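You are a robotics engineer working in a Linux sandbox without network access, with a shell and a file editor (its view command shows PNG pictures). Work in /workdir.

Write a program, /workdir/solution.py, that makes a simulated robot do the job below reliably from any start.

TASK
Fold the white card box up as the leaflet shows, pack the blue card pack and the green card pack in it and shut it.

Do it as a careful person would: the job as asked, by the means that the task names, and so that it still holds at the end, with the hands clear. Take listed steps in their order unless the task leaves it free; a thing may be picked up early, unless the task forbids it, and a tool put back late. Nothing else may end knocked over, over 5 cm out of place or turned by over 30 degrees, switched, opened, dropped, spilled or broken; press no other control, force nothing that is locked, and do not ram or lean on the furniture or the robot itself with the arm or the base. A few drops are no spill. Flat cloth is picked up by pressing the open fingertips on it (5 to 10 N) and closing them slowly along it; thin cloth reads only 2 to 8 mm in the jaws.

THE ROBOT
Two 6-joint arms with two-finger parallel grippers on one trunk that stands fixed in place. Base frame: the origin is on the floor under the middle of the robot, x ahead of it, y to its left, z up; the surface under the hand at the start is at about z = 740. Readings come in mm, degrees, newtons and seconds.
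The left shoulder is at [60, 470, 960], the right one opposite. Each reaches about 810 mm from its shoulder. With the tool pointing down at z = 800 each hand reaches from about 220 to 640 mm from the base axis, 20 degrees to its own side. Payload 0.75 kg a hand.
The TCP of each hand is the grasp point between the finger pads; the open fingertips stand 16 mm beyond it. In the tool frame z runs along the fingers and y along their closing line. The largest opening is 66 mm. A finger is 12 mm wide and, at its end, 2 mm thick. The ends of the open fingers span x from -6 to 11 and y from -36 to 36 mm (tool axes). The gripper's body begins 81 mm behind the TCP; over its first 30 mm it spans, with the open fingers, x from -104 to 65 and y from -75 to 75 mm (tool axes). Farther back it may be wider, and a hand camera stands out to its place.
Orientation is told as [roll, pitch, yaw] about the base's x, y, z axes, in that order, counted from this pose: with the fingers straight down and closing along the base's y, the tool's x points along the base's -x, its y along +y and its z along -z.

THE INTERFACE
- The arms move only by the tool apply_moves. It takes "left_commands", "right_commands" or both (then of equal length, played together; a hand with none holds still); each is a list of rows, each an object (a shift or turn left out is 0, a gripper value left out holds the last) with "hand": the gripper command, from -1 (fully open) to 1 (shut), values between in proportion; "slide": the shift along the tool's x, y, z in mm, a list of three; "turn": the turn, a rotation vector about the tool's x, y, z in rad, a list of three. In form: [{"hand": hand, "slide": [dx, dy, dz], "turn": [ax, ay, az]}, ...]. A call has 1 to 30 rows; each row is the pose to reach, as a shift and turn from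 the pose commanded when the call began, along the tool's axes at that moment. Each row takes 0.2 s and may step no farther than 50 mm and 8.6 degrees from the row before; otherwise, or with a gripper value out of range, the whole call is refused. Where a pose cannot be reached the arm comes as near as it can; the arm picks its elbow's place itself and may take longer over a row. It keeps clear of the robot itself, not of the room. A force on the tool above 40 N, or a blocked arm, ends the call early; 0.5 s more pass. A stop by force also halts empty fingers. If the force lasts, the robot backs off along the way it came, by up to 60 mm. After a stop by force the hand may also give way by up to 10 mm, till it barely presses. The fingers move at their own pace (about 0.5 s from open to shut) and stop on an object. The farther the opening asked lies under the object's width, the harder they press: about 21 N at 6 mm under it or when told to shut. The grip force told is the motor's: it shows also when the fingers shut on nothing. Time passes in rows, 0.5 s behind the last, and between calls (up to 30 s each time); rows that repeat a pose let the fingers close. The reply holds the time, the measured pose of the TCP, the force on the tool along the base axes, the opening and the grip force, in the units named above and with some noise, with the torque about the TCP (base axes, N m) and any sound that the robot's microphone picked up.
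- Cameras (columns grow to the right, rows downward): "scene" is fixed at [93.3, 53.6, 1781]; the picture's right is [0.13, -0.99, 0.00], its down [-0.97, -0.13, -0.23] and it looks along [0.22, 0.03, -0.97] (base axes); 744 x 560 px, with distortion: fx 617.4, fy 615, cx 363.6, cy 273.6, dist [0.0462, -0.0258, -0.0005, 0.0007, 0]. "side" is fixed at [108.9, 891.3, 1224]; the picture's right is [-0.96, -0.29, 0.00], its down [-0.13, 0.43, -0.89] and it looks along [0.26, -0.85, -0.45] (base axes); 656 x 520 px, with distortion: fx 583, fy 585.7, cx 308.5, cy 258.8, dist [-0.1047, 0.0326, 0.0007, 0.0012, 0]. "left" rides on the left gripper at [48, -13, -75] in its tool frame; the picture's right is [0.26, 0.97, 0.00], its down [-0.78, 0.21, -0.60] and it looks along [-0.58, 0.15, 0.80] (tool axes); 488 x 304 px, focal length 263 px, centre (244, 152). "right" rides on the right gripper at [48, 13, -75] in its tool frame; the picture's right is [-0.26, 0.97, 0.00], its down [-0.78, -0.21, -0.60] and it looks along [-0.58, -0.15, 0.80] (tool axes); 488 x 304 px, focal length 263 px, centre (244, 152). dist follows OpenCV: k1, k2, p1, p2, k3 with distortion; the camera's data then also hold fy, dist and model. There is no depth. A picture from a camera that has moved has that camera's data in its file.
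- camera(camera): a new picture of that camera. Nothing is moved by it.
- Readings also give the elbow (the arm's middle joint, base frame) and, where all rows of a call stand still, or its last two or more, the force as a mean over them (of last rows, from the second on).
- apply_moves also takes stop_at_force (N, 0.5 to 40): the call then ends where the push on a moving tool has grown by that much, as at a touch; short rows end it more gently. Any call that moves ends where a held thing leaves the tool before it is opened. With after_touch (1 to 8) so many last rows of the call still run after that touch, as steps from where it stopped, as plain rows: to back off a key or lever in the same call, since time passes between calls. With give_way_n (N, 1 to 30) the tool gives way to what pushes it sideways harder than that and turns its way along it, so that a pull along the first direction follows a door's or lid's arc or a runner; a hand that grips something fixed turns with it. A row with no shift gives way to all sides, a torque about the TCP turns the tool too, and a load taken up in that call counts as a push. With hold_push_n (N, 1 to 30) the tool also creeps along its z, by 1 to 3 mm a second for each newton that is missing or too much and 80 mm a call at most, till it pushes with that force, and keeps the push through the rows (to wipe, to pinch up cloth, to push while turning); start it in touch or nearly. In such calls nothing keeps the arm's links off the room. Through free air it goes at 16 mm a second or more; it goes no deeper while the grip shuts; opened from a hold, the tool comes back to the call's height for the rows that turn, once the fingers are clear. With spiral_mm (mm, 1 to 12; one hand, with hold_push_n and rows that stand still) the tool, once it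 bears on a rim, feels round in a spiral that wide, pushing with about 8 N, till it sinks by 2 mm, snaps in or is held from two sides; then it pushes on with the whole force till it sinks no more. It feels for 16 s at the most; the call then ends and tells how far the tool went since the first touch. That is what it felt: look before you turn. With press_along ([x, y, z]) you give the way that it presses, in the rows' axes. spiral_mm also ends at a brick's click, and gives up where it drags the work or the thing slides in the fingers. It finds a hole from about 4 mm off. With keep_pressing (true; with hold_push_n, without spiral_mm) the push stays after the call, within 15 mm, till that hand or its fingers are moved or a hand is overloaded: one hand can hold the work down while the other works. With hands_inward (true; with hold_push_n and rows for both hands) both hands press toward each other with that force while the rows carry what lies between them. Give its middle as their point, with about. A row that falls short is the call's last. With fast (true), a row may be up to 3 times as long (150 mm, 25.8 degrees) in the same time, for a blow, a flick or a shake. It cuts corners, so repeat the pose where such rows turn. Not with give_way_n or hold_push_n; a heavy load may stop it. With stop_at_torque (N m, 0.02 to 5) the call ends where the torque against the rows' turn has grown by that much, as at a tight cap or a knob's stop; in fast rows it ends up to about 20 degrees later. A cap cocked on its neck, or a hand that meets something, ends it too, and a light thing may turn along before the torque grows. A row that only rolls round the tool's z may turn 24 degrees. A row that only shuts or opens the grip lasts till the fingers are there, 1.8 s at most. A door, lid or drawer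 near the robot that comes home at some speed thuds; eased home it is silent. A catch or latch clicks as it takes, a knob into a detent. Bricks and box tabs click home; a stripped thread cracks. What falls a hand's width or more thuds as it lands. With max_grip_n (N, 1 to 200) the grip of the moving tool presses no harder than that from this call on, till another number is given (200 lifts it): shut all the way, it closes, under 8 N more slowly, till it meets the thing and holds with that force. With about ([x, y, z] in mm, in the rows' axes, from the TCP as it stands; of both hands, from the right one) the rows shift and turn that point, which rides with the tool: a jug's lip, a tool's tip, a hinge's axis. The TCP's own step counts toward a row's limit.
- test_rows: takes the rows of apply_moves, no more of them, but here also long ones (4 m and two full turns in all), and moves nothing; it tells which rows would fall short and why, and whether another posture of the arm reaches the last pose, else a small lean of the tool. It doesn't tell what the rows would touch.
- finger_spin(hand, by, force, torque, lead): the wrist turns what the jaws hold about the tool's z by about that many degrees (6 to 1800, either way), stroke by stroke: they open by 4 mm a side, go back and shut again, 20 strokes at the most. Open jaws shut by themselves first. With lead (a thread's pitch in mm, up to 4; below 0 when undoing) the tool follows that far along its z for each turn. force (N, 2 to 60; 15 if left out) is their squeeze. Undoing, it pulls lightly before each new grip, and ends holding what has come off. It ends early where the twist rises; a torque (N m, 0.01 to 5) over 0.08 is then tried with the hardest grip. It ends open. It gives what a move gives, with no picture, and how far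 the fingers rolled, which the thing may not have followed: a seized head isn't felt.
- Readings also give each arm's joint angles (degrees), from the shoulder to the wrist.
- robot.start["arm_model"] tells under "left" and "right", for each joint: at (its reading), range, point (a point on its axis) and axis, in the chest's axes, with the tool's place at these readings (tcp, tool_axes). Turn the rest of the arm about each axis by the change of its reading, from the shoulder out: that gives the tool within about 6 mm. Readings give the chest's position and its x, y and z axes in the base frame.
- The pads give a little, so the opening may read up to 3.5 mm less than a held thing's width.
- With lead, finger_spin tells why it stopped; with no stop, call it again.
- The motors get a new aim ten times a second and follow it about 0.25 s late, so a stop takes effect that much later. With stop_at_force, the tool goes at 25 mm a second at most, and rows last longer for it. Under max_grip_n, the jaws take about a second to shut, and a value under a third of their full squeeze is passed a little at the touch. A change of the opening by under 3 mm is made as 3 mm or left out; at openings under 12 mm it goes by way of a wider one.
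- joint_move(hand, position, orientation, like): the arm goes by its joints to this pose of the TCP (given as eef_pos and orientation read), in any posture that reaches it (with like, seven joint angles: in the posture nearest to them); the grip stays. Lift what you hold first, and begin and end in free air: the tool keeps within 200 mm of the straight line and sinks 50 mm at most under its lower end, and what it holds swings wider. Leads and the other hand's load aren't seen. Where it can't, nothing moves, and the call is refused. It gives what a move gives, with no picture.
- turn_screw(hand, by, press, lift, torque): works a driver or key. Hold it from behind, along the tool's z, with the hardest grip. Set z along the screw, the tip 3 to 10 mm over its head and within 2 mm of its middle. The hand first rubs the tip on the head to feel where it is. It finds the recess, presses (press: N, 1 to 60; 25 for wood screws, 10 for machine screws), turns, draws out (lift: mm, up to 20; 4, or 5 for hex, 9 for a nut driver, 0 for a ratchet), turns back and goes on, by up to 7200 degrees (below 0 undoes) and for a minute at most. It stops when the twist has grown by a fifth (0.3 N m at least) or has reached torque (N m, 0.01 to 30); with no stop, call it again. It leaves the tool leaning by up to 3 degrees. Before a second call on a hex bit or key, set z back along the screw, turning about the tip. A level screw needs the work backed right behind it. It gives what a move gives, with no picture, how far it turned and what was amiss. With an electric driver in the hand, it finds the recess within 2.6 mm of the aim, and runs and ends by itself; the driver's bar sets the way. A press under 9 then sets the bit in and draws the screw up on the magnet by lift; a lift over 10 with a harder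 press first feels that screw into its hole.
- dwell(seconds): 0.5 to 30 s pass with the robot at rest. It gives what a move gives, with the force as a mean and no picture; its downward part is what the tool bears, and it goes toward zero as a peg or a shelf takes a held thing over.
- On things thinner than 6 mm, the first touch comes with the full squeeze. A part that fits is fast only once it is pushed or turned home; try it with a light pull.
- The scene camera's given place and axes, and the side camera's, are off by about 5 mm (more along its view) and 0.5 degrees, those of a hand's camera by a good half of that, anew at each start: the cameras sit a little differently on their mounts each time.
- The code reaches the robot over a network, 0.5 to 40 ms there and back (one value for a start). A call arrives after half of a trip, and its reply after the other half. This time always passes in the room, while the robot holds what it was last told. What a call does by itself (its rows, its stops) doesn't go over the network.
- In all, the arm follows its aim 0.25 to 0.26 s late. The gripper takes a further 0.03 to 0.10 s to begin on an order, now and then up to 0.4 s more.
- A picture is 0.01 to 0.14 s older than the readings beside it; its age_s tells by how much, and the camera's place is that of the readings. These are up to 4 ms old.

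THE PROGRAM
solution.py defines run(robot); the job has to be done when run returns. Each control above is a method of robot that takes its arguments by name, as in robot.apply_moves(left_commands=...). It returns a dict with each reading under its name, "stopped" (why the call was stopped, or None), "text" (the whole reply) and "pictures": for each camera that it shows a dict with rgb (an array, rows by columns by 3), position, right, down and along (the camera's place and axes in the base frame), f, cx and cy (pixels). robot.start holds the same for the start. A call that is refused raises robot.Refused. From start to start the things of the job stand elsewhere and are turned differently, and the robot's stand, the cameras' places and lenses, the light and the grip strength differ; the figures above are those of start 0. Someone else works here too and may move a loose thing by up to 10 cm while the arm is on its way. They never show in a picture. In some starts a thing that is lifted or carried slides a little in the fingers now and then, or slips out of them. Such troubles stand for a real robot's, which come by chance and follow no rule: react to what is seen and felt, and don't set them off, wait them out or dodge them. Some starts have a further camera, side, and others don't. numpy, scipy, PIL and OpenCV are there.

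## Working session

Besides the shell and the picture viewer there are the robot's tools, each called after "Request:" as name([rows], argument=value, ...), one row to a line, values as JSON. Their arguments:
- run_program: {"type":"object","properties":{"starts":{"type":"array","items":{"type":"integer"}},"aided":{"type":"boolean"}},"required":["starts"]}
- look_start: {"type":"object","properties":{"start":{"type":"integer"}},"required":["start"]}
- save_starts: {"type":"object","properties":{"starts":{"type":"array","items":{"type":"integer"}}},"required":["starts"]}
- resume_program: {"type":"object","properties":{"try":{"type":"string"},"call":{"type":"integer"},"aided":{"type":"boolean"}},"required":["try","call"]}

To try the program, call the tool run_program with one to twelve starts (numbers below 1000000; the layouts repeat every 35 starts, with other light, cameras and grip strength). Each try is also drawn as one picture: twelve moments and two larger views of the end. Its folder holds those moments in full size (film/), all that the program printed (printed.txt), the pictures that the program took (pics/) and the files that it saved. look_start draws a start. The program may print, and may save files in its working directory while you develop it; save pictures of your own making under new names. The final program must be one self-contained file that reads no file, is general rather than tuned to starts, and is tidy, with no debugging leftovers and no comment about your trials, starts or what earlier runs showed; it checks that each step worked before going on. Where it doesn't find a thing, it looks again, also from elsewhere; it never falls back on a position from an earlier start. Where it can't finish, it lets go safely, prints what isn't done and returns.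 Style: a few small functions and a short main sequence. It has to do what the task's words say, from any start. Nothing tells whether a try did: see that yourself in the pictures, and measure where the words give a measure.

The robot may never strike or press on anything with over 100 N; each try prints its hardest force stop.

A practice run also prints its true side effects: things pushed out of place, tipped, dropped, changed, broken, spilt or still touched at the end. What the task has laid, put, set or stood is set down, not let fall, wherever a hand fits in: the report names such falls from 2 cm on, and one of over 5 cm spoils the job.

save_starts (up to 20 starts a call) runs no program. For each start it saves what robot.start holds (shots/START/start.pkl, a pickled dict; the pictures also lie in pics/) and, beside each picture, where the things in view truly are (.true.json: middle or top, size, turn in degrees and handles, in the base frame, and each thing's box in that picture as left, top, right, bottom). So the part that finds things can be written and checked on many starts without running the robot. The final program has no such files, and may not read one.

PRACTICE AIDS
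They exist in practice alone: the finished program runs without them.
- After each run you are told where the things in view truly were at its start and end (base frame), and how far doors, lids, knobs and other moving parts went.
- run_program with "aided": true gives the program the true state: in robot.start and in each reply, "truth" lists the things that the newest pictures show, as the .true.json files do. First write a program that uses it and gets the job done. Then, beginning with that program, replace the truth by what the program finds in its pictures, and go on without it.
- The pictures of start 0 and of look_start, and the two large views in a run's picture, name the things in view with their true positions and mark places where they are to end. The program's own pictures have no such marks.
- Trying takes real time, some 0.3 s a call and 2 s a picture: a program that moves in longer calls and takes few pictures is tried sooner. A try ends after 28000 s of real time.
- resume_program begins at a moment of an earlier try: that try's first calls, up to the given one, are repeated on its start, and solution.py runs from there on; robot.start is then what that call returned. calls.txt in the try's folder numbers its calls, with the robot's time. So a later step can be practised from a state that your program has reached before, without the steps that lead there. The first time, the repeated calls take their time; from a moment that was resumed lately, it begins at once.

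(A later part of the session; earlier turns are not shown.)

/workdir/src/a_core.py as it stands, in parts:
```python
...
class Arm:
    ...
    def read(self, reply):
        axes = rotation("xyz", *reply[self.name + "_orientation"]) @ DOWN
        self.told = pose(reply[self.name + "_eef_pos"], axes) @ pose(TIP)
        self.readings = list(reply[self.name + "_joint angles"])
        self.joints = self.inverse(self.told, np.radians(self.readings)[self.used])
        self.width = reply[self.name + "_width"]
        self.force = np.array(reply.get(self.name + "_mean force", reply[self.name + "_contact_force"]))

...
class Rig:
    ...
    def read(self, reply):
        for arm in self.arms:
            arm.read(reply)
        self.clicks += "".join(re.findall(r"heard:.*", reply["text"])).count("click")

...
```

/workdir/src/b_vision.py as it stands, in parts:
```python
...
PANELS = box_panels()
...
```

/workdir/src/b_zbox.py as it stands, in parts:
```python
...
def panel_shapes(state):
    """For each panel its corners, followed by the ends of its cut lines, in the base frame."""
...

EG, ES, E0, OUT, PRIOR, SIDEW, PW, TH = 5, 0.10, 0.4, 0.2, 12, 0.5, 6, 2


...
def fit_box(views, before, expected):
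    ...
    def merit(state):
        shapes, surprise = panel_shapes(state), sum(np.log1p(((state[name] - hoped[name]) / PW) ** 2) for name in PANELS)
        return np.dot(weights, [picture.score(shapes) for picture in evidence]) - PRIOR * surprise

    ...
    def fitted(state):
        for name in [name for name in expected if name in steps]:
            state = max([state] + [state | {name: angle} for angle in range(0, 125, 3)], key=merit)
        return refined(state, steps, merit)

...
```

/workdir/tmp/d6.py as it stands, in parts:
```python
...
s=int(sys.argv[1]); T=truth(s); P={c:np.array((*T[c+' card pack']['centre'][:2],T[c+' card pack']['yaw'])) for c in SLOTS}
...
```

Request:
run_program(starts=[1,3,8,11,18,23], aided=true)

```text
start 1: the program ran to its end; ended at 1092 s after 428 calls; force stops 0; side effects: none; picture: runs/051_start1/film.png
truly, at the start (base frame, mm): white card box middle [292.0, 60.0, 741.0], turned -18.0 degrees; blue card pack middle [403.0, -284.0, 748.0], turned 70.0 degrees; white card box inside top [293.0, 61.0, 743.0], turned -18.0 degrees; green card pack middle [479.0, 382.0, 748.0], turned 104.0 degrees; white card box right front ear middle [372.0, -70.0, 741.0], turned to -0.0 degrees (shut 90.0, open 0.0); white card box wall top middle [251.0, -70.0, 741.0], turned to -0.0 degrees (shut 90.0, open 0.0); white card box front wall middle [261.0, -39.0, 741.0], turned to -0.0 degrees (shut 90.0, open 0.0); white card box inner wall middle [242.0, -100.0, 741.0], turned to -0.0 degrees (shut 90.0, open 0.0); white card box right side middle [403.0, 25.0, 741.0], turned to -0.0 degrees (shut 90.0, open 0.0); white card box lid flap middle [381.0, 341.0, 741.0], turned to 0.0 degrees (shut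 90.0, open 0.0); white card box right lid wing middle [453.0, 224.0, 741.0], turned to 0.0 degrees (shut 90.0, open 0.0); white card box lid middle [353.0, 252.0, 741.0], turned to -0.0 degrees (shut 90.0, open 0.0); white card box left front ear middle [152.0, -1.0, 741.0], turned to -0.0 degrees (shut 90.0, open 0.0); white card box right back ear middle [433.0, 120.0, 741.0], turned to 0.0 degrees (shut 90.0, open 0.0); white card box left side middle [182.0, 95.0, 741.0], turned to -0.0 degrees (shut 90.0, open 0.0); white card box back wall middle [323.0, 158.0, 741.0], turned to -0.0 degrees (shut 90.0, open 0.0)
truly, at the end (base frame, mm): white card box middle [359.0, -19.0, 741.0], turned 0.0 degrees; green card pack middle [328.0, -14.0, 751.0], turned 90.0 degrees; corner carton middle [660.0, -455.0, 762.0], turned -94.0 degrees; wax tin middle [660.0, -350.0, 767.0], turned -79.0 degrees; chalk tub middle [740.0, 530.0, 777.0], turned -96.0 degrees; staple carton middle [660.0, -240.0, 762.0], turned -103.0 degrees; white card box wall top middle [359.0, -90.0, 799.0], turned to 93.8 degrees (shut 90.0, open 0.0); white card box front wall middle [359.0, -93.0, 771.0], turned to 89.5 degrees (shut 90.0, open 0.0); paste tub middle [760.0, -450.0, 777.0], turned -82.0 degrees; white card box inner wall middle [359.0, -86.0, 770.0], turned to 85.4 degrees (shut 90.0, open 0.0); white card box lid flap middle [359.0, -82.0, 771.0], turned to 85.9 degrees (shut 90.0, open 0.0); eyelet carton middle [760.0, -340.0, 762.0], turned -88.0 degrees
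truly, parts that move: white card box right front ear turns from 90 (shut) to 0 (open) degrees: -0 at the start, -6.4 to 167.4 on the way, 89.6 at the end; white card box wall top turns from 90 (shut) to 0 (open) degrees: -0 at the start, -0.1 to 94.1 on the way, 93.8 at the end; white card box front wall turns from 90 (shut) to 0 (open) degrees: -0 at the start, -0 to 90.5 on the way, 89.5 at the end; white card box inner wall turns from 90 (shut) to 0 (open) degrees: -0 at the start, -0 to 110.7 on the way, 85.4 at the end; white card box right side turns from 90 (shut) to 0 (open) degrees: -0 at the start, -0 to 137.9 on the way, 89.7 at the end; white card box lid flap turns from 90 (shut) to 0 (open) degrees: 0 at the start, 0 to 115 on the way, 85.9 at the end; white card box right lid wing turns from 90 (shut) to 0 (open) degrees: 0 at the start, 0 to 149.2 on the way, 88.8 at the end; white card box lid turns from 90 (shut) to 0 (open) degrees: -0 at the start, -2.1 to 93.6 on the way, 93.6 at the end

start 3: the program ran to its end; ended at 1052 s after 401 calls; force stops 0; side effects: none; picture: runs/051_start3/film.png
truly, at the start (base frame, mm): white card box middle [330.0, 62.0, 741.0], turned -21.0 degrees; blue card pack middle [366.0, -269.0, 748.0], turned -15.0 degrees; white card box inside top [331.0, 64.0, 743.0], turned -21.0 degrees; green card pack middle [300.0, 396.0, 748.0], turned -115.0 degrees; white card box lid middle [403.0, 250.0, 741.0], turned to -0.0 degrees (shut 90.0, open 0.0); white card box wall top middle [281.0, -64.0, 741.0], turned to -0.0 degrees (shut 90.0, open 0.0); white card box inner wall middle [269.0, -94.0, 741.0], turned to -0.0 degrees (shut 90.0, open 0.0); white card box back wall middle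 [368.0, 159.0, 741.0], turned to -0.0 degrees (shut 90.0, open 0.0); white card box front wall middle [293.0, -34.0, 741.0], turned to -0.0 degrees (shut 90.0, open 0.0); white card box left lid wing middle [308.0, 291.0, 741.0], turned to 0.0 degrees (shut 90.0, open 0.0); white card box left back ear middle [259.0, 198.0, 741.0], turned to 0.0 degrees (shut 90.0, open 0.0); white card box lid flap middle [437.0, 337.0, 741.0], turned to 0.0 degrees (shut 90.0, open 0.0); white card box right front ear middle [401.0, -73.0, 741.0], turned to -0.0 degrees (shut 90.0, open 0.0); white card box right lid wing middle [501.0, 215.0, 741.0], turned to 0.0 degrees (shut 90.0, open 0.0); white card box left front ear middle [186.0, 11.0, 741.0], turned to -0.0 degrees (shut 90.0, open 0.0); white card box right back ear middle [474.0, 114.0, 741.0], turned to 0.0 degrees (shut 90.0, open 0.0)
truly, at the end (base frame, mm): green card pack middle [332.0, -11.0, 751.0], turned 89.0 degrees; corner carton middle [710.0, -455.0, 762.0], turned -94.0 degrees; wax tin middle [710.0, -350.0, 767.0], turned -79.0 degrees; white card box wall top middle [365.0, -89.0, 799.0], turned to 92.0 degrees (shut 90.0, open 0.0); white card box front wall middle [365.0, -93.0, 771.0], turned to 89.5 degrees (shut 90.0, open 0.0); white card box inner wall middle [365.0, -86.0, 771.0], turned to 87.3 degrees (shut 90.0, open 0.0); white card box lid flap middle [365.0, -81.0, 774.0], turned to 87.4 degrees (shut 90.0, open 0.0); chalk tub middle [790.0, 530.0, 777.0], turned -96.0 degrees; staple carton middle [710.0, -240.0, 762.0], turned -103.0 degrees
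truly, parts that move: white card box lid turns from 90 (shut) to 0 (open) degrees: -0 at the start, -2.1 to 92.3 on the way, 92.3 at the end; white card box wall top turns from 90 (shut) to 0 (open) degrees: -0 at the start, -0.1 to 92.2 on the way, 92 at the end; white card box inner wall turns from 90 (shut) to 0 (open) degrees: -0 at the start, -0 to 111.1 on the way, 87.3 at the end; white card box back wall turns from 90 (shut) to 0 (open) degrees: -0 at the start, -0.3 to 90.5 on the way, 89.9 at the end; white card box front wall turns from 90 (shut) to 0 (open) degrees: -0 at the start, -0 to 90.6 on the way, 89.5 at the end; white card box left lid wing turns from 90 (shut) to 0 (open) degrees: 0 at the start, 0 to 151.3 on the way, 90 at the end; white card box left back ear turns from 90 (shut) to 0 (open) degrees: 0 at the start, -8.9 to 172 on the way, 95 at the end; white card box lid flap turns from 90 (shut) to 0 (open) degrees: 0 at the start, 0 to 117.6 on the way, 87.4 at the end

start 8: the program ran to its end; ended at 1142 s after 422 calls; force stops 0; side effects: none; picture: runs/051_start8/film.png
truly, at the start (base frame, mm): white card box middle [358.0, 118.0, 741.0], turned 33.0 degrees; blue card pack middle [438.0, -293.0, 748.0], turned 20.0 degrees; white card box inside top [357.0, 119.0, 743.0], turned 33.0 degrees; green card pack middle [542.0, 470.0, 748.0], turned 50.0 degrees; white card box left front ear middle [314.0, -29.0, 741.0], turned to -0.0 degrees (shut 90.0, open 0.0); white card box wall top middle [431.0, 4.0, 741.0], turned to -0.0 degrees (shut 90.0, open 0.0); white card box inner wall middle [448.0, -23.0, 741.0], turned to -0.0 degrees (shut 90.0, open 0.0); white card box front wall middle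 [413.0, 31.0, 741.0], turned to -0.0 degrees (shut 90.0, open 0.0); white card box left side middle [260.0, 55.0, 741.0], turned to -0.0 degrees (shut 90.0, open 0.0); white card box right lid wing middle [335.0, 346.0, 741.0], turned to 0.0 degrees (shut 90.0, open 0.0); white card box right back ear middle [401.0, 264.0, 741.0], turned to 0.0 degrees (shut 90.0, open 0.0); white card box right front ear middle [509.0, 96.0, 741.0], turned to -0.0 degrees (shut 90.0, open 0.0); white card box lid middle [249.0, 287.0, 741.0], turned to -0.0 degrees (shut 90.0, open 0.0); white card box back wall middle [302.0, 205.0, 741.0], turned to -0.0 degrees (shut 90.0, open 0.0); white card box left back ear middle [206.0, 140.0, 741.0], turned to 0.0 degrees (shut 90.0, open 0.0); white card box right side middle [455.0, 180.0, 741.0], turned to -0.0 degrees (shut 90.0, open 0.0)
truly, at the end (base frame, mm): green card pack middle [328.0, -10.0, 751.0], turned -92.0 degrees; corner carton middle [660.0, -405.0, 762.0], turned -94.0 degrees; wax tin middle [660.0, -300.0, 767.0], turned -79.0 degrees; chalk tub middle [740.0, 580.0, 777.0], turned -96.0 degrees; white card box wall top middle [359.0, -89.0, 800.0], turned to 89.1 degrees (shut 90.0, open 0.0); white card box front wall middle [359.0, -92.0, 771.0], turned to 89.5 degrees (shut 90.0, open 0.0); white card box inner wall middle [359.0, -85.0, 771.0], turned to 90.2 degrees (shut 90.0, open 0.0); paste tub middle [760.0, -400.0, 777.0], turned -82.0 degrees; staple carton middle [660.0, -190.0, 762.0], turned -103.0 degrees
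truly, parts that move: white card box left front ear turns from 90 (shut) to 0 (open) degrees: -0 at the start, -8.7 to 172 on the way, 89.6 at the end; white card box wall top turns from 90 (shut) to 0 (open) degrees: -0 at the start, -0.1 to 89.2 on the way, 89.1 at the end; white card box inner wall turns from 90 (shut) to 0 (open) degrees: -0 at the start, -0 to 113.4 on the way, 90.2 at the end; white card box front wall turns from 90 (shut) to 0 (open) degrees: -0 at the start, -0 to 90.7 on the way, 89.5 at the end; white card box left side turns from 90 (shut) to 0 (open) degrees: -0 at the start, -0 to 139 on the way, 89.7 at the end; white card box right lid wing turns from 90 (shut) to 0 (open) degrees: 0 at the start, 0 to 148.7 on the way, 88.5 at the end; white card box right back ear turns from 90 (shut) to 0 (open) degrees: 0 at the start, -6.4 to 172 on the way, 94.9 at the end; white card box right front ear turns from 90 (shut) to 0 (open) degrees: -0 at the start, -6.5 to 167.9 on the way, 89.6 at the end

start 11: the program ran to its end; ended at 1038 s after 392 calls; force stops 0; side effects: none; picture: runs/051_start11/film.png
truly, at the start (base frame, mm): white card box middle [443.0, 197.0, 741.0], turned 7.0 degrees; blue card pack middle [301.0, -221.0, 748.0], turned -178.0 degrees; white card box inside top [443.0, 198.0, 743.0], turned 7.0 degrees; green card pack middle [363.0, 566.0, 748.0], turned 0.0 degrees; white card box left front ear middle [341.0, 83.0, 741.0], turned to -0.0 degrees (shut 90.0, open 0.0); white card box left lid wing middle [314.0, 387.0, 741.0], turned to 0.0 degrees (shut 90.0, open 0.0); white card box inner wall middle [464.0, 31.0, 741.0], turned to -0.0 degrees (shut 90.0, open 0.0);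 white card box wall top middle [460.0, 62.0, 741.0], turned to -0.0 degrees (shut 90.0, open 0.0); white card box left side middle [328.0, 182.0, 741.0], turned to -0.0 degrees (shut 90.0, open 0.0); white card box front wall middle [456.0, 94.0, 741.0], turned to -0.0 degrees (shut 90.0, open 0.0); white card box left back ear middle [316.0, 282.0, 741.0], turned to 0.0 degrees (shut 90.0, open 0.0); white card box lid middle [418.0, 396.0, 741.0], turned to -0.0 degrees (shut 90.0, open 0.0); white card box lid flap middle [406.0, 489.0, 741.0], turned to 0.0 degrees (shut 90.0, open 0.0); white card box back wall middle [430.0, 299.0, 741.0], turned to -0.0 degrees (shut 90.0, open 0.0); white card box right lid wing middle [521.0, 413.0, 741.0], turned to 0.0 degrees (shut 90.0, open 0.0); white card box right front ear middle [570.0, 112.0, 741.0], turned to -0.0 degrees (shut 90.0, open 0.0)
truly, at the end (base frame, mm): green card pack middle [325.0, -5.0, 751.0], turned -90.0 degrees; corner carton middle [710.0, -355.0, 762.0], turned -94.0 degrees; white card box wall top middle [359.0, -83.0, 800.0], turned to 90.3 degrees (shut 90.0, open 0.0); white card box front wall middle [359.0, -86.0, 771.0], turned to 89.5 degrees (shut 90.0, open 0.0); white card box inner wall middle [359.0, -79.0, 771.0], turned to 89.0 degrees (shut 90.0, open 0.0); wax tin middle [710.0, -250.0, 767.0], turned -79.0 degrees; white card box lid flap middle [359.0, -75.0, 773.0], turned to 87.1 degrees (shut 90.0, open 0.0)
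truly, parts that move: white card box left front ear turns from 90 (shut) to 0 (open) degrees: -0 at the start, -7 to 172 on the way, 89.6 at the end; white card box left lid wing turns from 90 (shut) to 0 (open) degrees: 0 at the start, 0 to 149.6 on the way, 89 at the end; white card box inner wall turns from 90 (shut) to 0 (open) degrees: -0 at the start, -0 to 110.8 on the way, 89 at the end; white card box wall top turns from 90 (shut) to 0 (open) degrees: -0 at the start, -0.1 to 90.5 on the way, 90.3 at the end; white card box left side turns from 90 (shut) to 0 (open) degrees: -0 at the start, -0 to 138.2 on the way, 89.7 at the end; white card box front wall turns from 90 (shut) to 0 (open) degrees: -0 at the start, -0 to 90.7 on the way, 89.5 at the end; white card box left back ear turns from 90 (shut) to 0 (open) degrees: 0 at the start, -7 to 172 on the way, 95.1 at the end; white card box lid turns from 90 (shut) to 0 (open) degrees: -0 at the start, -2.2 to 92.3 on the way, 92.3 at the end

start 18: the program ran to its end; ended at 532 s after 234 calls; force stops 0; side effects: none; picture: runs/051_start18/film.png
truly, at the start (base frame, mm): white card box middle [282.0, 109.0, 741.0], turned -26.0 degrees; blue card pack middle [354.0, -200.0, 748.0], turned 105.0 degrees; white card box inside top [283.0, 111.0, 743.0], turned -26.0 degrees; green card pack middle [481.0, 505.0, 748.0], turned -67.0 degrees; white card box lid flap middle [412.0, 374.0, 741.0], turned to 0.0 degrees (shut 90.0, open 0.0); white card box right front ear middle [341.0, -31.0, 741.0], turned to -0.0 degrees (shut 90.0, open 0.0); white card box lid middle [371.0, 290.0, 741.0], turned to -0.0 degrees (shut 90.0, open 0.0); white card box right side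 middle [385.0, 58.0, 741.0], turned to -0.0 degrees (shut 90.0, open 0.0); white card box front wall middle [236.0, 17.0, 741.0], turned to -0.0 degrees (shut 90.0, open 0.0); white card box left lid wing middle [279.0, 339.0, 741.0], turned to 0.0 degrees (shut 90.0, open 0.0); white card box wall top middle [222.0, -12.0, 741.0], turned to -0.0 degrees (shut 90.0, open 0.0); white card box right lid wing middle [466.0, 247.0, 741.0], turned to 0.0 degrees (shut 90.0, open 0.0); white card box inner wall middle [208.0, -41.0, 741.0], turned to -0.0 degrees (shut 90.0, open 0.0); white card box right back ear middle [430.0, 148.0, 741.0], turned to 0.0 degrees (shut 90.0, open 0.0); white card box back wall middle [327.0, 202.0, 741.0], turned to -0.0 degrees (shut 90.0, open 0.0); leaflet middle [657.0, 202.0, 873.0], turned -82.0 degrees
truly, at the end (base frame, mm): white card box middle [283.0, 106.0, 741.0], turned -27.0 degrees; blue card pack middle [481.0, -330.0, 748.0], turned 105.0 degrees; white card box inside top [283.0, 107.0, 743.0], turned -27.0 degrees; green card pack middle [481.0, 505.0, 748.0], turned -67.0 degrees; white card box lid flap middle [416.0, 369.0, 741.0], turned to 0.0 degrees (shut 90.0, open 0.0); white card box left lid wing middle [283.0, 335.0, 742.0], turned to 0.0 degrees (shut 90.0, open 0.0); white card box lid middle [374.0, 285.0, 741.0], turned to 0.0 degrees (shut 90.0, open 0.0); corner carton middle [660.0, -405.0, 762.0], turned -94.0 degrees; white card box right lid wing middle [468.0, 241.0, 742.0], turned to 0.0 degrees (shut 90.0, open 0.0); wax tin middle [660.0, -300.0, 767.0], turned -79.0 degrees; white card box left back ear middle [225.0, 247.0, 742.0], turned to 0.0 degrees (shut 90.0, open 0.0); white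 card box back wall middle [329.0, 198.0, 741.0], turned to -0.0 degrees (shut 90.0, open 0.0); chalk tub middle [740.0, 580.0, 777.0], turned -96.0 degrees; white card box right back ear middle [409.0, 154.0, 770.0], turned to -0.5 degrees (shut 90.0, open 0.0); paste tub middle [760.0, -400.0, 777.0], turned -82.0 degrees; staple carton middle [660.0, -190.0, 762.0], turned -103.0 degrees
truly, parts that move: white card box lid flap turns from 90 (shut) to 0 (open) degrees: 0 at the start, 0 to 0 on the way, 0 at the end; white card box right front ear turns from 90 (shut) to 0 (open) degrees: -0 at the start, -13.1 to -0 on the way, -0.5 at the end; white card box lid turns from 90 (shut) to 0 (open) degrees: -0 at the start, -0 to -0 on the way, 0 at the end; white card box right side turns from 90 (shut) to 0 (open) degrees: -0 at the start, -0 to 141.1 on the way, 81.7 at the end; white card box front wall turns from 90 (shut) to 0 (open) degrees: -0 at the start, -0 to -0 on the way, 0 at the end; white card box left lid wing turns from 90 (shut) to 0 (open) degrees: 0 at the start, 0 to 0 on the way, 0 at the end; white card box wall top turns from 90 (shut) to 0 (open) degrees: -0 at the start, -0 to -0 on the way, -0 at the end; white card box right lid wing turns from 90 (shut) to 0 (open) degrees: 0 at the start, 0 to 0 on the way, 0 at the end

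start 23: the program ran to its end; ended at 1078 s after 411 calls; force stops 0; side effects: none; picture: runs/051_start23/film.png
truly, at the start (base frame, mm): white card box middle [374.0, 110.0, 741.0], turned -11.0 degrees; blue card pack middle [364.0, -218.0, 748.0], turned -146.0 degrees; white card box inside top [374.0, 112.0, 743.0], turned -11.0 degrees; green card pack middle [335.0, 471.0, 748.0], turned 149.0 degrees; white card box left lid wing middle [313.0, 331.0, 741.0], turned to 0.0 degrees (shut 90.0, open 0.0); white card box lid middle [414.0, 307.0, 741.0], turned to -0.0 degrees (shut 90.0, open 0.0); white card box lid flap middle [432.0, 399.0, 741.0], turned to 0.0 degrees (shut 90.0, open 0.0); white card box back wall middle [395.0, 211.0, 741.0], turned to -0.0 degrees (shut 90.0, open 0.0); white card box left back ear middle [281.0, 231.0, 741.0], turned to 0.0 degrees (shut 90.0, open 0.0); white card box right lid wing middle [516.0, 290.0, 741.0], turned to 0.0 degrees (shut 90.0, open 0.0); white card box right back ear middle [507.0, 185.0, 741.0], turned to 0.0 degrees (shut 90.0, open 0.0); white card box inner wall middle [341.0, -54.0, 741.0], turned to -0.0 degrees (shut 90.0, open 0.0); white card box wall top middle [347.0, -23.0, 741.0], turned to -0.0 degrees (shut 90.0, open 0.0); white card box left front ear middle [241.0, 35.0, 741.0], turned to -0.0 degrees (shut 90.0, open 0.0); white card box front wall middle [354.0, 9.0, 741.0], turned to -0.0 degrees (shut 90.0, open 0.0); white card box left side middle [261.0, 133.0, 741.0], turned to -0.0 degrees (shut 90.0, open 0.0)
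truly, at the end (base frame, mm): green card pack middle [318.0, -6.0, 751.0], turned 91.0 degrees; corner carton middle [710.0, -405.0, 762.0], turned -94.0 degrees; wax tin middle [710.0, -300.0, 767.0], turned -79.0 degrees; white card box wall top middle [351.0, -89.0, 799.0], turned to 93.9 degrees (shut 90.0, open 0.0); white card box front wall middle [351.0, -92.0, 771.0], turned to 89.5 degrees (shut 90.0, open 0.0); white card box inner wall middle [351.0, -85.0, 770.0], turned to 85.4 degrees (shut 90.0, open 0.0); white card box lid flap middle [351.0, -80.0, 771.0], turned to 86.5 degrees (shut 90.0, open 0.0); chalk tub middle [790.0, 580.0, 777.0], turned -96.0 degrees
truly, parts that move: white card box left lid wing turns from 90 (shut) to 0 (open) degrees: 0 at the start, 0 to 150.9 on the way, 89.8 at the end; white card box lid turns from 90 (shut) to 0 (open) degrees: -0 at the start, -2.2 to 93.1 on the way, 93.1 at the end; white card box lid flap turns from 90 (shut) to 0 (open) degrees: 0 at the start, 0 to 115.9 on the way, 86.5 at the end; white card box back wall turns from 90 (shut) to 0 (open) degrees: -0 at the start, -0.4 to 90.5 on the way, 88.7 at the end; white card box left back ear turns from 90 (shut) to 0 (open) degrees: 0 at the start, -8.4 to 172 on the way, 94.1 at the end; white card box right lid wing turns from 90 (shut) to 0 (open) degrees: 0 at the start, 0 to 153.6 on the way, 91.5 at the end; white card box right back ear turns from 90 (shut) to 0 (open) degrees: 0 at the start, -7.6 to 172 on the way, 92.5 at the end; white card box inner wall turns from 90 (shut) to 0 (open) degrees: -0 at the start, -0 to 108.7 on the way, 85.4 at the end
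```

```bash
cd /workdir; cat tmp/t.out; dev/log.sh 18 'observe|FAIL|fail|!!|calib|RETRY' | cut -c1-250 | head -40; for s in 1 3 8 11 23; do dev/log.sh $s 'FAIL|fail|!!|RETRY|near' | cut -c1-200; done
```

```text
EG=5
   2 n131 1.5s rms [0.89 0.83 0.42] max [2.39 3.72 1.21] SF 1/1 SN -1/2 eFF -0/3 eNF -0/2 eFB 0/3 eNB -0/4 F 1/5 rim 2/5 B -0/2 lid 3/5 wF 1/2 wN 1/3 flap -0/3 in 0/7
    9 bad: 10:422 done eNB=81/94 B=76/89 lid=117/93 flap=27/86; 7:261 done rim=106/88 in=106/91; 7:363 not [-1.4 -3.7 -0.3]; 7:536 done flap=60/86; 24:199 done F=104/90 rim=118/91; 24:370 same [-0.3 -3.  -0.1]; 24:418 done eFB=79/92 eNB=80/94 lid=105/93 flap=42/86; 2:187 done eFB=85/67 eNB=87/67; 0:165 done eFB=82/68 eNB=87/69
   1 n131 1.2s rms [1.18 1.19 0.53] max [4.6  5.97 1.8 ] SF 1/1 SN -1/3 eFF 0/3 eNF 0/2 eFB 1/3 eNB -0/4 F 1/3 rim 5/6 B 0/2 lid 3/3 wF 1/3 wN -2/6 flap -1/2 in 0/7
    26 bad: 10:63 not SF=42/0; 10:228 done rim=117/94 [-3.3 -0.5 -0.3]; 10:275 not wF=33/0; 10:329 done wN=78/91; 10:422 done flap=48/86; 5:206 done F=102/90 rim=114/94; 5:305 done wN=76/90; 5:305 not wN=77/90; 7:127 not eNB=-16/-1; 7:261 done F=122/90 rim=107/88 in=108/91; 7:363 done [-0.4 -4.2 -0.3]; 7:363 not [ 0.1 -6.  -0.3]; 7:382 not wF=14/0; 7:415 same [4.6 4.4 1.8]; 7:536 done lid=72/95; 7:505 not [-1.1 -3.4 -0.2]; 24:199 done SN=78/91; 24:234 not [-0.3 -3.7 -0.9]; 24:253 not wF=36/0; 24:305 done wN=75/89; 24:283 not wN=-12/1; 24:370 same [-0.8 -3.   0.1]; 24:418 done eNB=80/94 lid=123/93 flap=-4/86; 2:63 not SF=40/0; 2:187 done eFB=85/67 eNB=87/67; 0:165 done eNB=88/69
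PRIOR=25
   2 n131 2.0s rms [0.86 0.75 0.43] max [2.05 3.02 1.21] SF 1/1 SN -1/2 eFF 0/2 eNF 0/2 eFB 0/3 eNB -0/4 F 2/4 rim 3/6 B -0/2 lid 3/5 wF 1/2 wN 1/2 flap -0/3 in 2/9
    10 bad: 10:228 done in=99/85; 10:422 done eNB=81/94 B=76/89 lid=117/93 flap=27/86; 5:206 done rim=113/94; 7:261 done rim=104/88 in=108/91; 7:536 done flap=60/86; 24:199 done F=104/90 rim=118/91; 24:370 same [-0.3 -3.  -0.1]; 24:418 done eFB=79/92 eNB=80/94 lid=105/93 flap=42/86; 2:187 done eFB=85/67 eNB=87/67; 0:165 done eFB=82/68 eNB=87/69
   1 n131 1.2s rms [1.22 1.19 0.54] max [4.6  5.97 1.8 ] SF 1/1 SN -1/3 eFF 0/2 eNF -0/2 eFB 1/3 eNB -1/4 F 3/4 rim 4/6 B 0/2 lid 3/3 wF 1/2 wN -2/6 flap -0/2 in -1/7
    28 bad: 10:63 not SF=42/0; 10:228 done rim=117/94 [-3.3 -0.5 -0.3]; 10:275 not wF=33/0; 10:329 done wN=78/91; 10:422 done flap=48/86; 5:54 not SF=39/0; 5:206 done F=102/90 rim=114/94; 5:253 not wF=30/0; 5:305 done wN=76/90; 7:127 not eNB=-14/-1; 7:261 done rim=104/88 in=108/91; 7:363 done [-0.4 -4.2 -0.3]; 7:363 not [ 0.1 -6.  -0.3]; 7:415 same [4.6 4.4 1.8]; 7:536 done lid=72/95; 7:505 not [-1.1 -3.4 -0.2]; 24:47 not SF=39/0; 24:199 done SN=78/91 rim=116/91; 24:234 not [-0.3 -3.7 -0.9]; 24:253 not wF=36/0; 24:305 done wN=75/89; 24:283 not wN=-12/1; 24:370 same [-0.8 -3.   0.1]; 24:418 done eNB=80/94 lid=123/93 flap=-4/86; 2:63 not SF=40/0; 2:187 done eFB=85/67 eNB=87/67; 2:167 not eNF=96/-1; 0:165 done eNB=87/69
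EG=3
   2 n131 1.4s rms [0.91 0.77 0.41] max [2.39 3.02 1.11] SF 1/1 SN -1/2 eFF 0/2 eNF 0/3 eFB 0/3 eNB -1/3 F 2/4 rim 4/6 B -0/2 lid 2/5 wF 1/2 wN 2/3 flap 0/4 in 0/7
    9 bad: 10:422 done eNB=81/94 B=76/89 lid=117/93 flap=27/86; 5:206 done rim=114/94; 7:261 done rim=105/88 in=107/91; 7:536 done flap=63/86; 24:199 done F=103/90 rim=118/91; 24:370 same [-0.3 -3.  -0.1]; 24:418 done eFB=79/92 eNB=80/94 lid=105/93 flap=42/86; 2:187 done eFB=84/67 eNB=87/67; 0:165 done eFB=82/68 eNB=87/69
   1 n131 1.1s rms [1.12 1.31 0.5 ] max [4.6  6.22 1.8 ] SF 1/1 SN -1/3 eFF 0/3 eNF -0/2 eFB 1/3 eNB -0/4 F 2/5 rim 4/5 B -0/3 lid 4/5 wF 1/3 wN -0/6 flap -2/3 in -2/3
    24 bad: 10:63 not SF=42/0; 10:275 not wF=33/0; 10:329 done wN=78/91; 10:422 done [-0.5 -6.2 -0.7]; 5:206 done F=102/90 rim=114/94; 5:305 done wN=76/90; 7:127 not eNB=-16/-1; 7:261 done in=118/91; 7:363 done [-0.4 -4.2 -0.3]; 7:363 not [ 0.1 -6.  -0.3]; 7:415 same [4.6 4.4 1.8]; 7:415 not wN=-12/1; 7:536 done lid=72/95; 7:505 not [-1.1 -3.4 -0.2]; 24:47 not SF=38/0; 24:199 done SN=76/91 F=102/90 rim=116/91; 24:234 not [-0.6 -3.7 -1. ]; 24:253 not wF=36/0; 24:370 same [-0.3 -3.  -0.1]; 24:418 done eFB=80/92 eNB=80/94 lid=105/93 flap=42/86; 2:63 not SF=40/0; 2:187 done eFB=85/67 eNB=87/67; 2:167 not eNF=97/-1; 0:165 done eNB=87/69
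E0=0.55
   2 n131 1.4s rms [0.86 0.87 0.4 ] max [2.32 3.74 1.11] SF 1/1 SN -1/2 eFF 0/3 eNF 0/2 eFB 0/3 eNB -0/4 F 2/4 rim 3/6 B -1/2 lid 5/5 wF 1/2 wN 2/2 flap -0/4 in 0/7
    9 bad: 5:206 done rim=113/94; 7:261 done rim=104/88 in=108/91; 7:536 done B=75/88 flap=62/86 [-1.2 -3.7 -0.4]; 24:199 done rim=117/91; 24:370 same [-0. -3.  0.]; 24:418 done eFB=80/92 eNB=80/94 lid=105/93 flap=44/86; 24:387 not [-0.3 -3.  -0.3]; 2:187 done eFB=85/67 eNB=87/67; 0:165 done eFB=82/68 eNB=88/69
   1 n131 1.1s rms [1.08 1.3  0.51] max [3.85 5.72 1.7 ] SF 1/1 SN -1/3 eFF 0/2 eNF 0/2 eFB 1/3 eNB -0/4 F 3/5 rim 3/5 B -0/4 lid 1/5 wF 1/3 wN -1/7 flap -1/3 in -5/7
    24 bad: 10:228 done rim=124/94 in=71/85 [-3.   0.  -0.4]; 10:275 not wF=12/0; 10:329 done wN=77/91; 5:206 done F=102/90 rim=114/94; 5:305 done wN=76/90; 5:305 not wN=77/90; 7:127 not eNB=-14/-1; 7:261 done in=120/91; 7:363 done [-0.2 -4.7 -0.1]; 7:363 not [ 0.1 -5.7 -0.4]; 7:415 same [3.9 4.9 1.7]; 7:536 done B=73/88 [-0.3 -3.  -0.6]; 7:505 not [-1.1 -3.4 -0.2]; 24:199 done SN=78/91 rim=123/91 in=72/88; 24:234 not [-0.3 -3.7 -0.8]; 24:253 not wF=31/0; 24:305 done wN=75/89; 24:283 not wN=-20/1; 24:370 same [-0.5 -3.   0.1]; 24:418 done eFB=80/92 eNB=80/94 flap=48/86; 24:387 not [-0.5 -3.  -0.6]; 2:63 not SF=40/0; 2:187 done eFB=85/67 eNB=87/67; 0:165 done eNB=88/69
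TH=1
   2 n131 1.4s rms [0.93 0.95 0.42] max [2.27 3.74 1.29] SF 1/1 SN -0/2 eFF 1/3 eNF 0/2 eFB 1/3 eNB -0/3 F 1/2 rim 1/4 B -1/2 lid 1/2 wF 2/3 wN 3/2 flap -2/6 in 3/9
    9 bad: 10:228 done in=99/85; 7:261 done rim=102/88 in=111/91; 7:450 not flap=14/1; 7:536 done flap=66/86 [-0.7 -3.7 -1.3]; 24:199 done rim=117/91; 24:370 same [ 0.  -3.   0.2]; 24:418 done wF=104/90; 2:187 done eFB=84/67 eNB=88/67; 0:165 done eFB=81/68 eNB=84/69
   1 n131 1.0s rms [1.08 1.09 0.49] max [4.17 4.72 1.8 ] SF 1/1 SN -1/4 eFF 1/3 eNF 0/2 eFB 1/3 eNB 0/3 F 1/3 rim 3/5 B 0/3 lid 1/2 wF 1/3 wN 1/5 flap -2/5 in 1/6
    21 bad: 10:63 not SF=40/0; 10:161 done [ 4.2 -0.7  1. ]; 10:228 done SN=78/90 in=99/85; 10:275 not wF=34/0; 10:329 done wN=78/91; 5:206 done rim=111/94; 5:253 not wF=33/0; 7:261 done in=123/91; 7:363 not [-0.1 -4.7 -0.4]; 7:382 not wF=14/0; 7:415 same [4.1 3.6 1.8]; 7:536 done flap=69/86; 24:47 not SF=40/0; 24:199 done SN=78/91 rim=117/91; 24:253 not wF=28/0; 24:305 done wN=76/89; 24:370 same [-0.2 -3.   0.3]; 2:63 not SF=38/0; 2:187 done eFB=85/67 eNB=85/67; 0:54 not SF=38/0; 0:165 done eNB=84/69
===== runs/051_start18
calibrated [283.4 104.7 -26.5] 0.7380952380952381 [-0.5 0.1 -0.3 3.4 -0.9 -2.8] [ 1.1 0.5 -0.4 -4.3 0.4 0.1]
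41 [284.1 105.7 -26.5] err[ 0.8 1. -0.4]
 !! call 42 ["stopped in row 20 (right hand): the arm was blocked (arm near the robot's body); the commanded pose is now the measured one"]
49 [284.3 105.7 -26.5] err[ 0.9 0.9 -0.4]
RETRY stopped in row 20 (right hand): the arm was blocked (arm near the robot's body); the commanded pose is now the measured one ['far side']
 !! call 50 ["right hand out of reach, approached as far as the arm can: row 20 (row 20: the arm would meet the robot's body; short by 18.0 mm and 0.0 degrees)"]
 !! call 51 ["right hand out of reach, approached as far as the arm can: row 1 (row 1: the arm would meet the robot's body; short by 5.0 mm and 0.0 degrees)"]
57 [284.3 105.7 -26.5] err[ 0.9 0.9 -0.4]
 !! call 58 ["right hand out of reach, approached as far as the arm can: row 20 (row 20: the arm would meet the robot's body; short by 18.0 mm and 0.0 degrees)"]
 !! call 59 ["right hand out of reach, approached as far as the arm can: row 1 (row 1: the arm would meet the robot's body; short by 4.0 mm and 0.0 degrees)"]
65 [283.9 105.8 -26.4] err[ 0.6 1.1 -0.3]
 !! call 66 ["right hand out of reach, approached as far as the arm can: row 20 (row 20: the arm would meet the robot's body; short by 20.0 mm and 0.0 degrees)"]
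 !! call 67 ["right hand out of reach, approached as far as the arm can: row 1 (row 1: the arm would meet the robot's body; short by 3.0 mm and 0.0 degrees)"]
73 [283.8 105.8 -26.4] err[ 0.5 1. -0.3]
95 [284.4 103.5 -27. ] err[ 1. -0.2 -0.1] SF:85
 !! call 97 ["right hand out of reach, approached as far as the arm can: row 20 (row 20: the arm would meet the robot's body; short by 21.0 mm and 0.0 degrees)"]
 !! call 98 ["right hand out of reach, approached as far as the arm can: row 1 (row 1: the arm would meet the robot's body; short by 3.0 mm and 0.0 degrees)"]
104 [284.4 103.3 -27. ] err[ 1. -0.5 -0.1]
 !! call 105 ["right hand out of reach, approached as far as the arm can: row 20 (row 20: the arm would meet the robot's body; short by 21.0 mm and 0.0 degrees)"]
 !! call 106 ["right hand out of reach, approached as far as the arm can: row 1 (row 1: the arm would meet the robot's body; short by 5.0 mm and 0.0 degrees)"]
112 [284.4 103.3 -27. ] err[ 1. -0.5 -0.1]
 !! call 113 ["right hand out of reach, approached as far as the arm can: row 20 (row 20: the arm would meet the robot's body; short by 16.0 mm and 0.0 degrees)"]
 !! call 114 ["right hand out of reach, approached as far as the arm can: row 1 (row 1: the arm would meet the robot's body; short by 5.0 mm and 0.0 degrees)"]
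120 [284.4 103.5 -27. ] err[ 1. -0.2 -0.1]
 !! call 123 ["right hand out of reach, approached as far as the arm can: row 21 (row 21: the arm would meet the robot's body; short by 18.0 mm and 1.0 degrees)"]
130 [284.4 103.3 -27. ] err[ 1. -0.5 -0.1]
RETRY a pose is out of reach ['near side']
 !! call 131 ["right hand out of reach, approached as far as the arm can: row 20 (row 20: the arm would meet the robot's body; short by 19.0 mm and 0.0 degrees)"]
 !! call 132 ["right hand out of reach, approached as far as the arm can: row 1 (row 1: the arm would meet the robot's body; short by 3.0 mm and 0.0 degrees)"]
138 [284.4 103.3 -27. ] err[ 1. -0.5 -0.1]
 !! call 139 ["right hand out of reach, approached as far as the arm can: row 20 (row 20: the arm would meet the robot's body; short by 19.0 mm and 0.0 degrees)"]
 !! call 140 ["right hand out of reach, approached as far as the arm can: row 1 (row 1: the arm would meet the robot's body; short by 3.0 mm and 0.0 degrees)"]
146 [284.4 103.3 -27. ] err[ 1. -0.5 -0.1]
 !! call 147 ["right hand out of reach, approached as far as the arm can: row 20 (row 20: the arm would meet the robot's body; short by 19.0 mm and 0.0 degrees)"]
 !! call 148 ["right hand out of reach, approached as far as the arm can: row 1 (row 1: the arm would meet the robot's body; short by 5.0 mm and 0.0 degrees)"]
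154 [284.4 103.3 -27. ] err[ 1. -0.5 -0.1]
 !! call 157 ["right hand out of reach, approached as far as the arm can: row 21 (row 21: the arm would meet the robot's body; short by 23.0 mm and 1.0 degrees)"]
164 [285.8 101.4 -26.9] err[ 1.4 -0.3 0. ]
RETRY a pose is out of reach ['near side']
===== runs/051_start1
 near 48 {'Lleaf': -44}
 near 49 {'Lleaf': -49}
 near 50 {'Lleaf': -51}
 near 55 {'Rplate': 7}
 near 153 {'hands': 5}
 !! call 197 ['heard: click, click']
 !! call 353 ['stopped in row 5 (right hand): the held thing left the tool; the commanded pose is now the measured one']
RETRY the pack is not in the fingers []
 near 379 {'Lleaf': -32}
 near 380 {'Lleaf': -32}
 near 382 {'Lleaf': -65}
 near 383 {'Lleaf': -66}
 near 384 {'Lleaf': -67}
 near 385 {'Lleaf': -66}
 near 386 {'Lleaf': -80}
 near 387 {'Lleaf': -76}
checkpoints 35 81 115 141 161 182 206 226 248 259 291 321 339 378 396 427 least fit 1.03
===== runs/051_start3
 near 141 {'hands': 5}
 !! call 188 ['heard: click, click']
checkpoints 35 75 103 129 149 170 197 217 239 250 281 311 329 352 369 400 least fit 1.08
===== runs/051_start8
 near 142 {'hands': 6}
 !! call 192 ['heard: click, click']
 near 348 {'Lleaf': -2}
 near 349 {'Lleaf': -2}
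 near 351 {'Lleaf': -43}
 near 352 {'Lleaf': -43}
 near 353 {'Lleaf': -56}
 near 354 {'Lleaf': -53}
RETRY None ['back']
RETRY None ['back']
RETRY None ['back']
RETRY None ['back']
FAILED not folded far enough: back
422 failed L[379.8 520.9 190.6] e[-0.2 0.9 0.6] F[1 0 2] w60 R[ 378.9 -469.2 191.2] e[-1.1 0.8 1.2] F[ 1 0 -2] w40 | F=90 rim=89 in=90 flap=85
checkpoints 35 75 104 130 150 171 197 217 232 243 275 306 324 347 363 least fit 1.1
===== runs/051_start11
 near 141 {'hands': 6}
 !! call 187 ['heard: click, click']
checkpoints 35 75 103 129 149 170 196 216 231 242 273 303 321 344 360 391 least fit 1.04
===== runs/051_start23
 near 159 {'hands': 5}
 !! call 205 ['heard: click, click']
checkpoints 35 81 115 147 167 188 214 234 249 260 291 322 340 364 379 410 least fit 0.99
```

View /workdir/runs/051_start18/film.png

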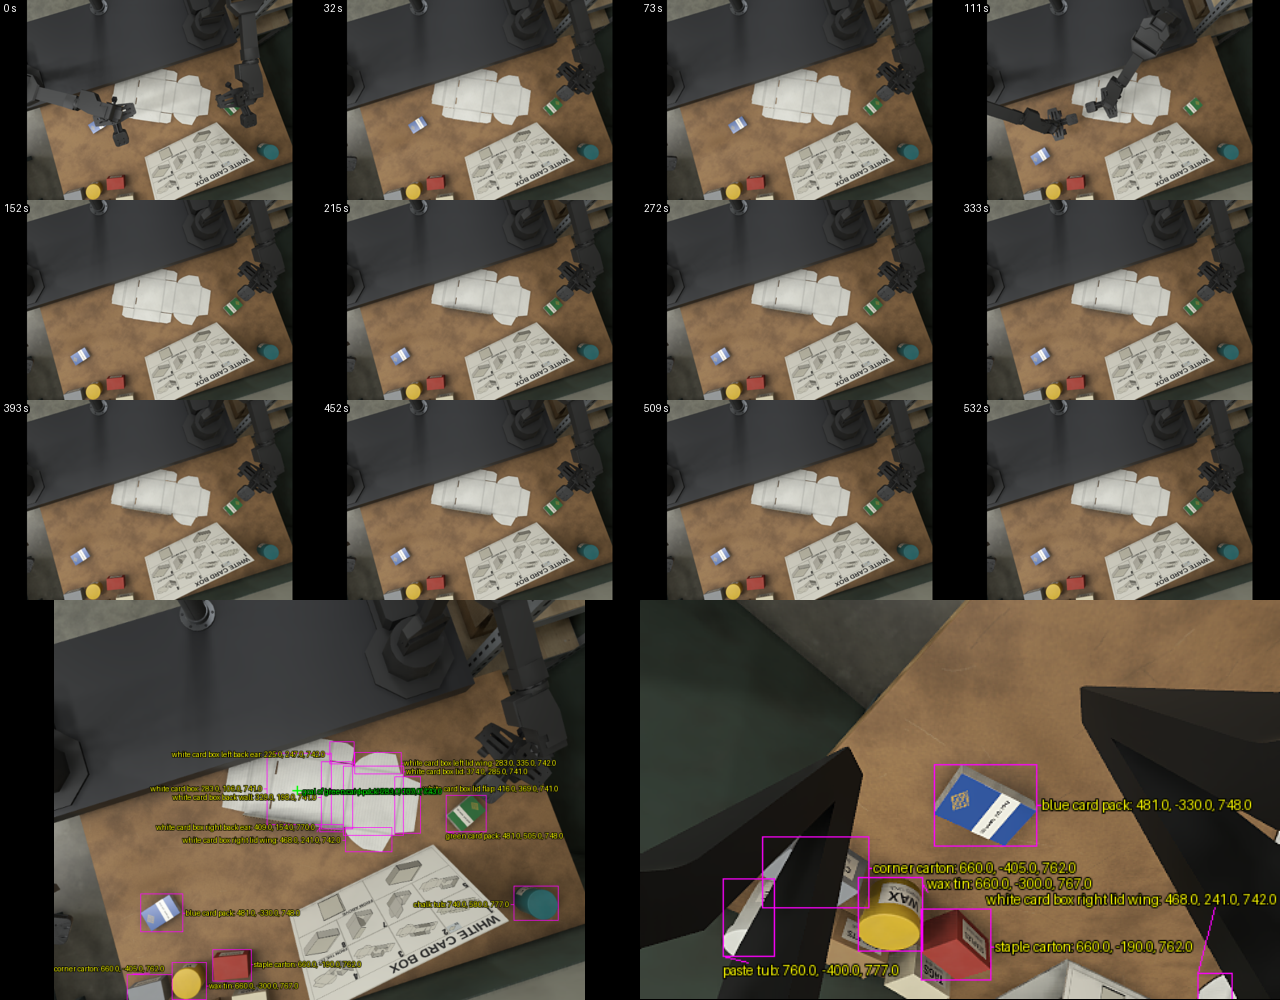

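```bash
cd /workdir && cat > tmp/sub.py <<'Q'
def sub(f,a,b):
    f='/workdir/src/'+f; s=open(f).read(); assert s.count(a)==1,(f,a,s.count(a)); open(f,'w').write(s.replace(a,b))
def cut(f,a,b,new):
    f='/workdir/src/'+f; s=open(f).read(); i=s.index(a); j=s.index(b,i) if b else len(s); open(f,'w').write(s[:i]+new+s[j:])
Q
python3 - <<'Q'
exec(open('tmp/sub.py').read())
f='b_zbox.py'
sub(f,'''        shapes, surprise = panel_shapes(state), sum(np.log1p(((state[name] - hoped[name]) / PW) ** 2) for name in PANELS)
''','''        if not all(-3 <= state[name] <= 96 for name in PANELS):
            return -np.inf
        shapes, surprise = panel_shapes(state), sum(np.log1p(((state[name] - hoped[name]) / PW) ** 2) for name in PANELS)
''')
sub(f,"range(0, 125, 3)","range(0, 97, 3)")
sub(f,"0.5, 6, 2\n","0.5, 6, 1\n")
Q
sed -i 's/    if st\[.rim.\]>80: st|=TRAY/    st={k:(min(max(v,-3),96) if k in PANELS else v) for k,v in st.items()}\n&/' tmp/t.py
dev/log.sh 8 'observe' 380 430; cat dev/dry.py tmp/d6.py
RUNS="049_start10 050_start7 050_start24 051_start1 051_start3 051_start8 051_start11 051_start23" LEN=1500 timeout 570 python3 tmp/t.py TH=1
```

```text
===== runs/051_start8
393 [358.4 -16.6 -0.7] err[ 0.7 -0.9 0.3] eNB:80 B:79 lid:115 flap:22/88
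402 [358.5 -16.5 -0.6] flap:22/86
411 [358.7 -16.4 -0.6] flap:22/85
420 [356.8 -16.4 -0.6] flap:22/85
checkpoints 35 75 104 130 150 171 197 217 232 243 275 306 324 347 363 least fit 1.1
# exec this; then call the steps with rig, box.  Prints worst reach/clearance between show() calls
exec(open('/workdir/dev/env.py').read())
rig=mkrig(10); L,R=rig.arms
rig.robot.n=0; rig.wait=lambda s: None
Q={'left':[], 'right':[]}; W={}
_cf=Arm.command_for
def cf(a,goal,push):
    prev=a.goal_joints; c=_cf(a,goal,push); f=a.forward(a.goal_joints)[0]
    Q[a.name].append((goal,np.linalg.norm((f-goal)[:3,3]),np.degrees(np.abs(a.goal_joints-prev).max()),np.degrees(np.minimum(a.goal_joints-a.limits[0],a.limits[1]-a.goal_joints).min()),
      np.linalg.norm(apply(c,(-3,0,-216))-a.points[1]), abs(np.degrees(a.goal_joints[4])))); return c
Arm.command_for=cf
NOW={a.name:(a.goal,66) for a in rig.arms}
def low(k,v): W[k]=min(W.get(k,1e9),v)
def dsend(rig,steps,options):
    rig.clicks+=0.3
    n=len(next(iter(steps.values()))); W['rows']=W.get('rows',0)+n+2.5
    for i in range(n):
        for a,rows in steps.items():
            sp=pose(TIP)@np.linalg.inv(a.command)@rows[i][0]@pose(-TIP); low('step',50-np.linalg.norm(sp[:3,3])+7); low('turn',8.6-np.degrees(np.linalg.norm(turn_of(sp)))+11.5); a.command=rows[i][0]
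            if Q[a.name]:
                g,e,dj,lim,reach,wr=Q[a.name].pop(0); NOW[a.name]=(g,rows[i][1]); N=a.name[0].upper()
                low(N+'ik',12.5-e); low(N+'jump',32-dj); low(N+'limit',lim); low(N+'reach',606-reach); low(N+'wrist',wr)
        for k,v in clearance(rig,[NOW[a.name][0] for a in rig.arms],[NOW[a.name][1] for a in rig.arms]).items(): low(k,v)
    for a,rows in steps.items(): a.opening=rows[-1][1]; a.width=a.opening or 55; a.joints=a.goal_joints
    return True
Rig.send=dsend
def show(rig,tag,*a,**k):
    W.pop('rows',0); bad={k:int(v) for k,v in W.items() if v<12}; W.clear()
    if bad: print('   ',tag,bad)
def observe(rig,box,*a,**k): show(rig,'..'); park(rig); show(rig,'parked')
HULL=[None]
def checkpoint(*a,**k): pass
_clear=clearance
def clearance(rig,poses,widths):
    out=_clear(rig,poses,widths)
    if HULL[0] is not None:
        for a,p,w in zip(rig.arms,poses,widths):
            q=np.abs(apply(np.linalg.inv(HULL[0].frame)@p,hand_points(a,w)))
            d=q[:,:2]-(86.4,71); ring=np.where((d<0).all(1),-d.max(1),np.linalg.norm(np.maximum(d,0),axis=1))
            out[a.name[0].upper()+'tray']=np.hypot(np.maximum(ring-2,0),np.maximum(q[:,2]-60,0)).min()
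    return out
TRUTH['B']={'now':30}
exec(open('/workdir/dev/dry.py').read())
_o=observe
def observe(rig,box,expected=None):
    if TARGET: box.state.update(zip(('x','y','yaw'),TARGET.pop()))
    box.state.update(expected or {})
    _o(rig,box)
TARGET=[]
def wrap(f):
    def g(rig,box,place): TARGET[:]=[place]; f(rig,box,place); TARGET.clear()
    return g
slide_box=wrap(slide_box); carry_tray=wrap(carry_tray)
s=int(sys.argv[1]); T=truth(s); P={c:np.array((*T[c+' card pack']['centre'][:2],T[c+' card pack']['yaw'])) for c in SLOTS}
if len(sys.argv)>2: exec(sys.argv[2])
def note(*a):
    if a[0]=='aside': print('   ',*a); P[a[1]][:2]=a[3]
    if a[0]=='RETRY': print(*a)
compare_pack=lambda *a:None
find_pack=lambda views,c,h=0:P[c].copy()
rig.look=lambda n:None
V=[View(mkrig(s).robot.start['pictures']['scene'],Camera(None))]; V[0].card_or_table=lambda *a:-np.ones((560,744),np.float32)
def overview(rig): park(rig); return V
_lo=lift_off
def lift_off(rig,*arms,height=85):
    if arms[0].opening==61: P['blue' if arms[0].goal[0,3]>358 else 'green'][:2]=arms[0].goal[:2,3]
    _lo(rig,*arms,height=height)
box=Box((*T['white card box']['centre'][:2],T['white card box']['yaw'])); park(rig)
for st in STEPS:
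    print(st[0]); do_step(rig,box,*st[1:])
TH=1
   2 n236 1.2s rms [0.92 1.28 0.36] max [2.67 5.48 1.15] SF 1/1 SN 0/1 eFF 1/4 eNF 0/3 eFB 0/2 eNB -1/2 F -0/1 rim 1/4 B -1/2 lid 2/3 wF 1/3 wN 1/4 flap -1/4 in 1/4
    9 bad: 7:536 done flap=62/86; 1:426 done flap=49/86; 3:351 same [ 0.7 -3.9  0.5]; 3:368 not [ 0.1 -3.2  0.2]; 8:393 done [-1.7 -5.5 -0.1]; 11:302 not flap=17/1 [-1.8  3.6 -0.2]; 11:390 done flap=57/87; 23:213 done rim=80/93; 23:409 done eNB=78/94 [-1.1 -3.1 -0.8]
   1 n236 1.0s rms [1.03 1.54 0.47] max [4.17 5.73 1.59] SF 1/1 SN -1/4 eFF 1/4 eNF 0/3 eFB 0/2 eNB -1/2 F -0/2 rim 3/3 B 0/3 lid -1/4 wF 1/3 wN 0/4 flap -2/3 in -1/3
    36 bad: 10:63 not SF=40/0; 10:161 done [ 4.2 -0.7  1. ]; 10:275 not wF=32/0; 10:329 done wN=77/91; 7:363 done [-0.4 -4.7 -0.2]; 7:382 not wF=15/0; 7:450 not eFB=86/98 [0.8 4.9 1.4]; 7:536 done flap=64/86; 7:505 not [-0.3 -3.6 -0.7]; 24:47 not SF=37/0; 24:199 done SN=78/91; 24:234 not [ 0.1 -3.7 -0.9]; 24:253 not wF=26/0; 24:418 done [-2.  -3.5 -0.1]; 1:266 not wF=18/0; 1:338 done [1.1 3.4 0.9]; 1:426 done flap=48/86; 3:53 not SF=36/0; 3:196 done SN=75/89; 3:238 done [ 0.  -3.6 -0.3]; 3:238 not [-0.5 -3.2 -0.2]; 3:257 not wF=32/0; 3:336 same [-1.  -4.3 -0. ]; 3:351 same [ 0.2 -3.6  0.7]; 3:399 done lid=79/92; 3:368 not [ 0.1 -3.2  0.3]; 8:53 not SF=30/0; 8:231 done [ 0.1 -3.8 -0.7]; 8:251 not wF=26/0; 8:305 not [2.1 3.4 1.2]; 8:393 done [-0.4 -5.7 -0. ]; 8:362 not [-0.4 -3.4  0.2]; 11:148 not F=21/0 rim=28/-0 [-3.7  0.8 -1.1]; 11:302 not [-3.6  2.3 -1. ]; 11:390 done flap=64/87; 23:248 done [ 0.2 -3.1 -0.7]
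```

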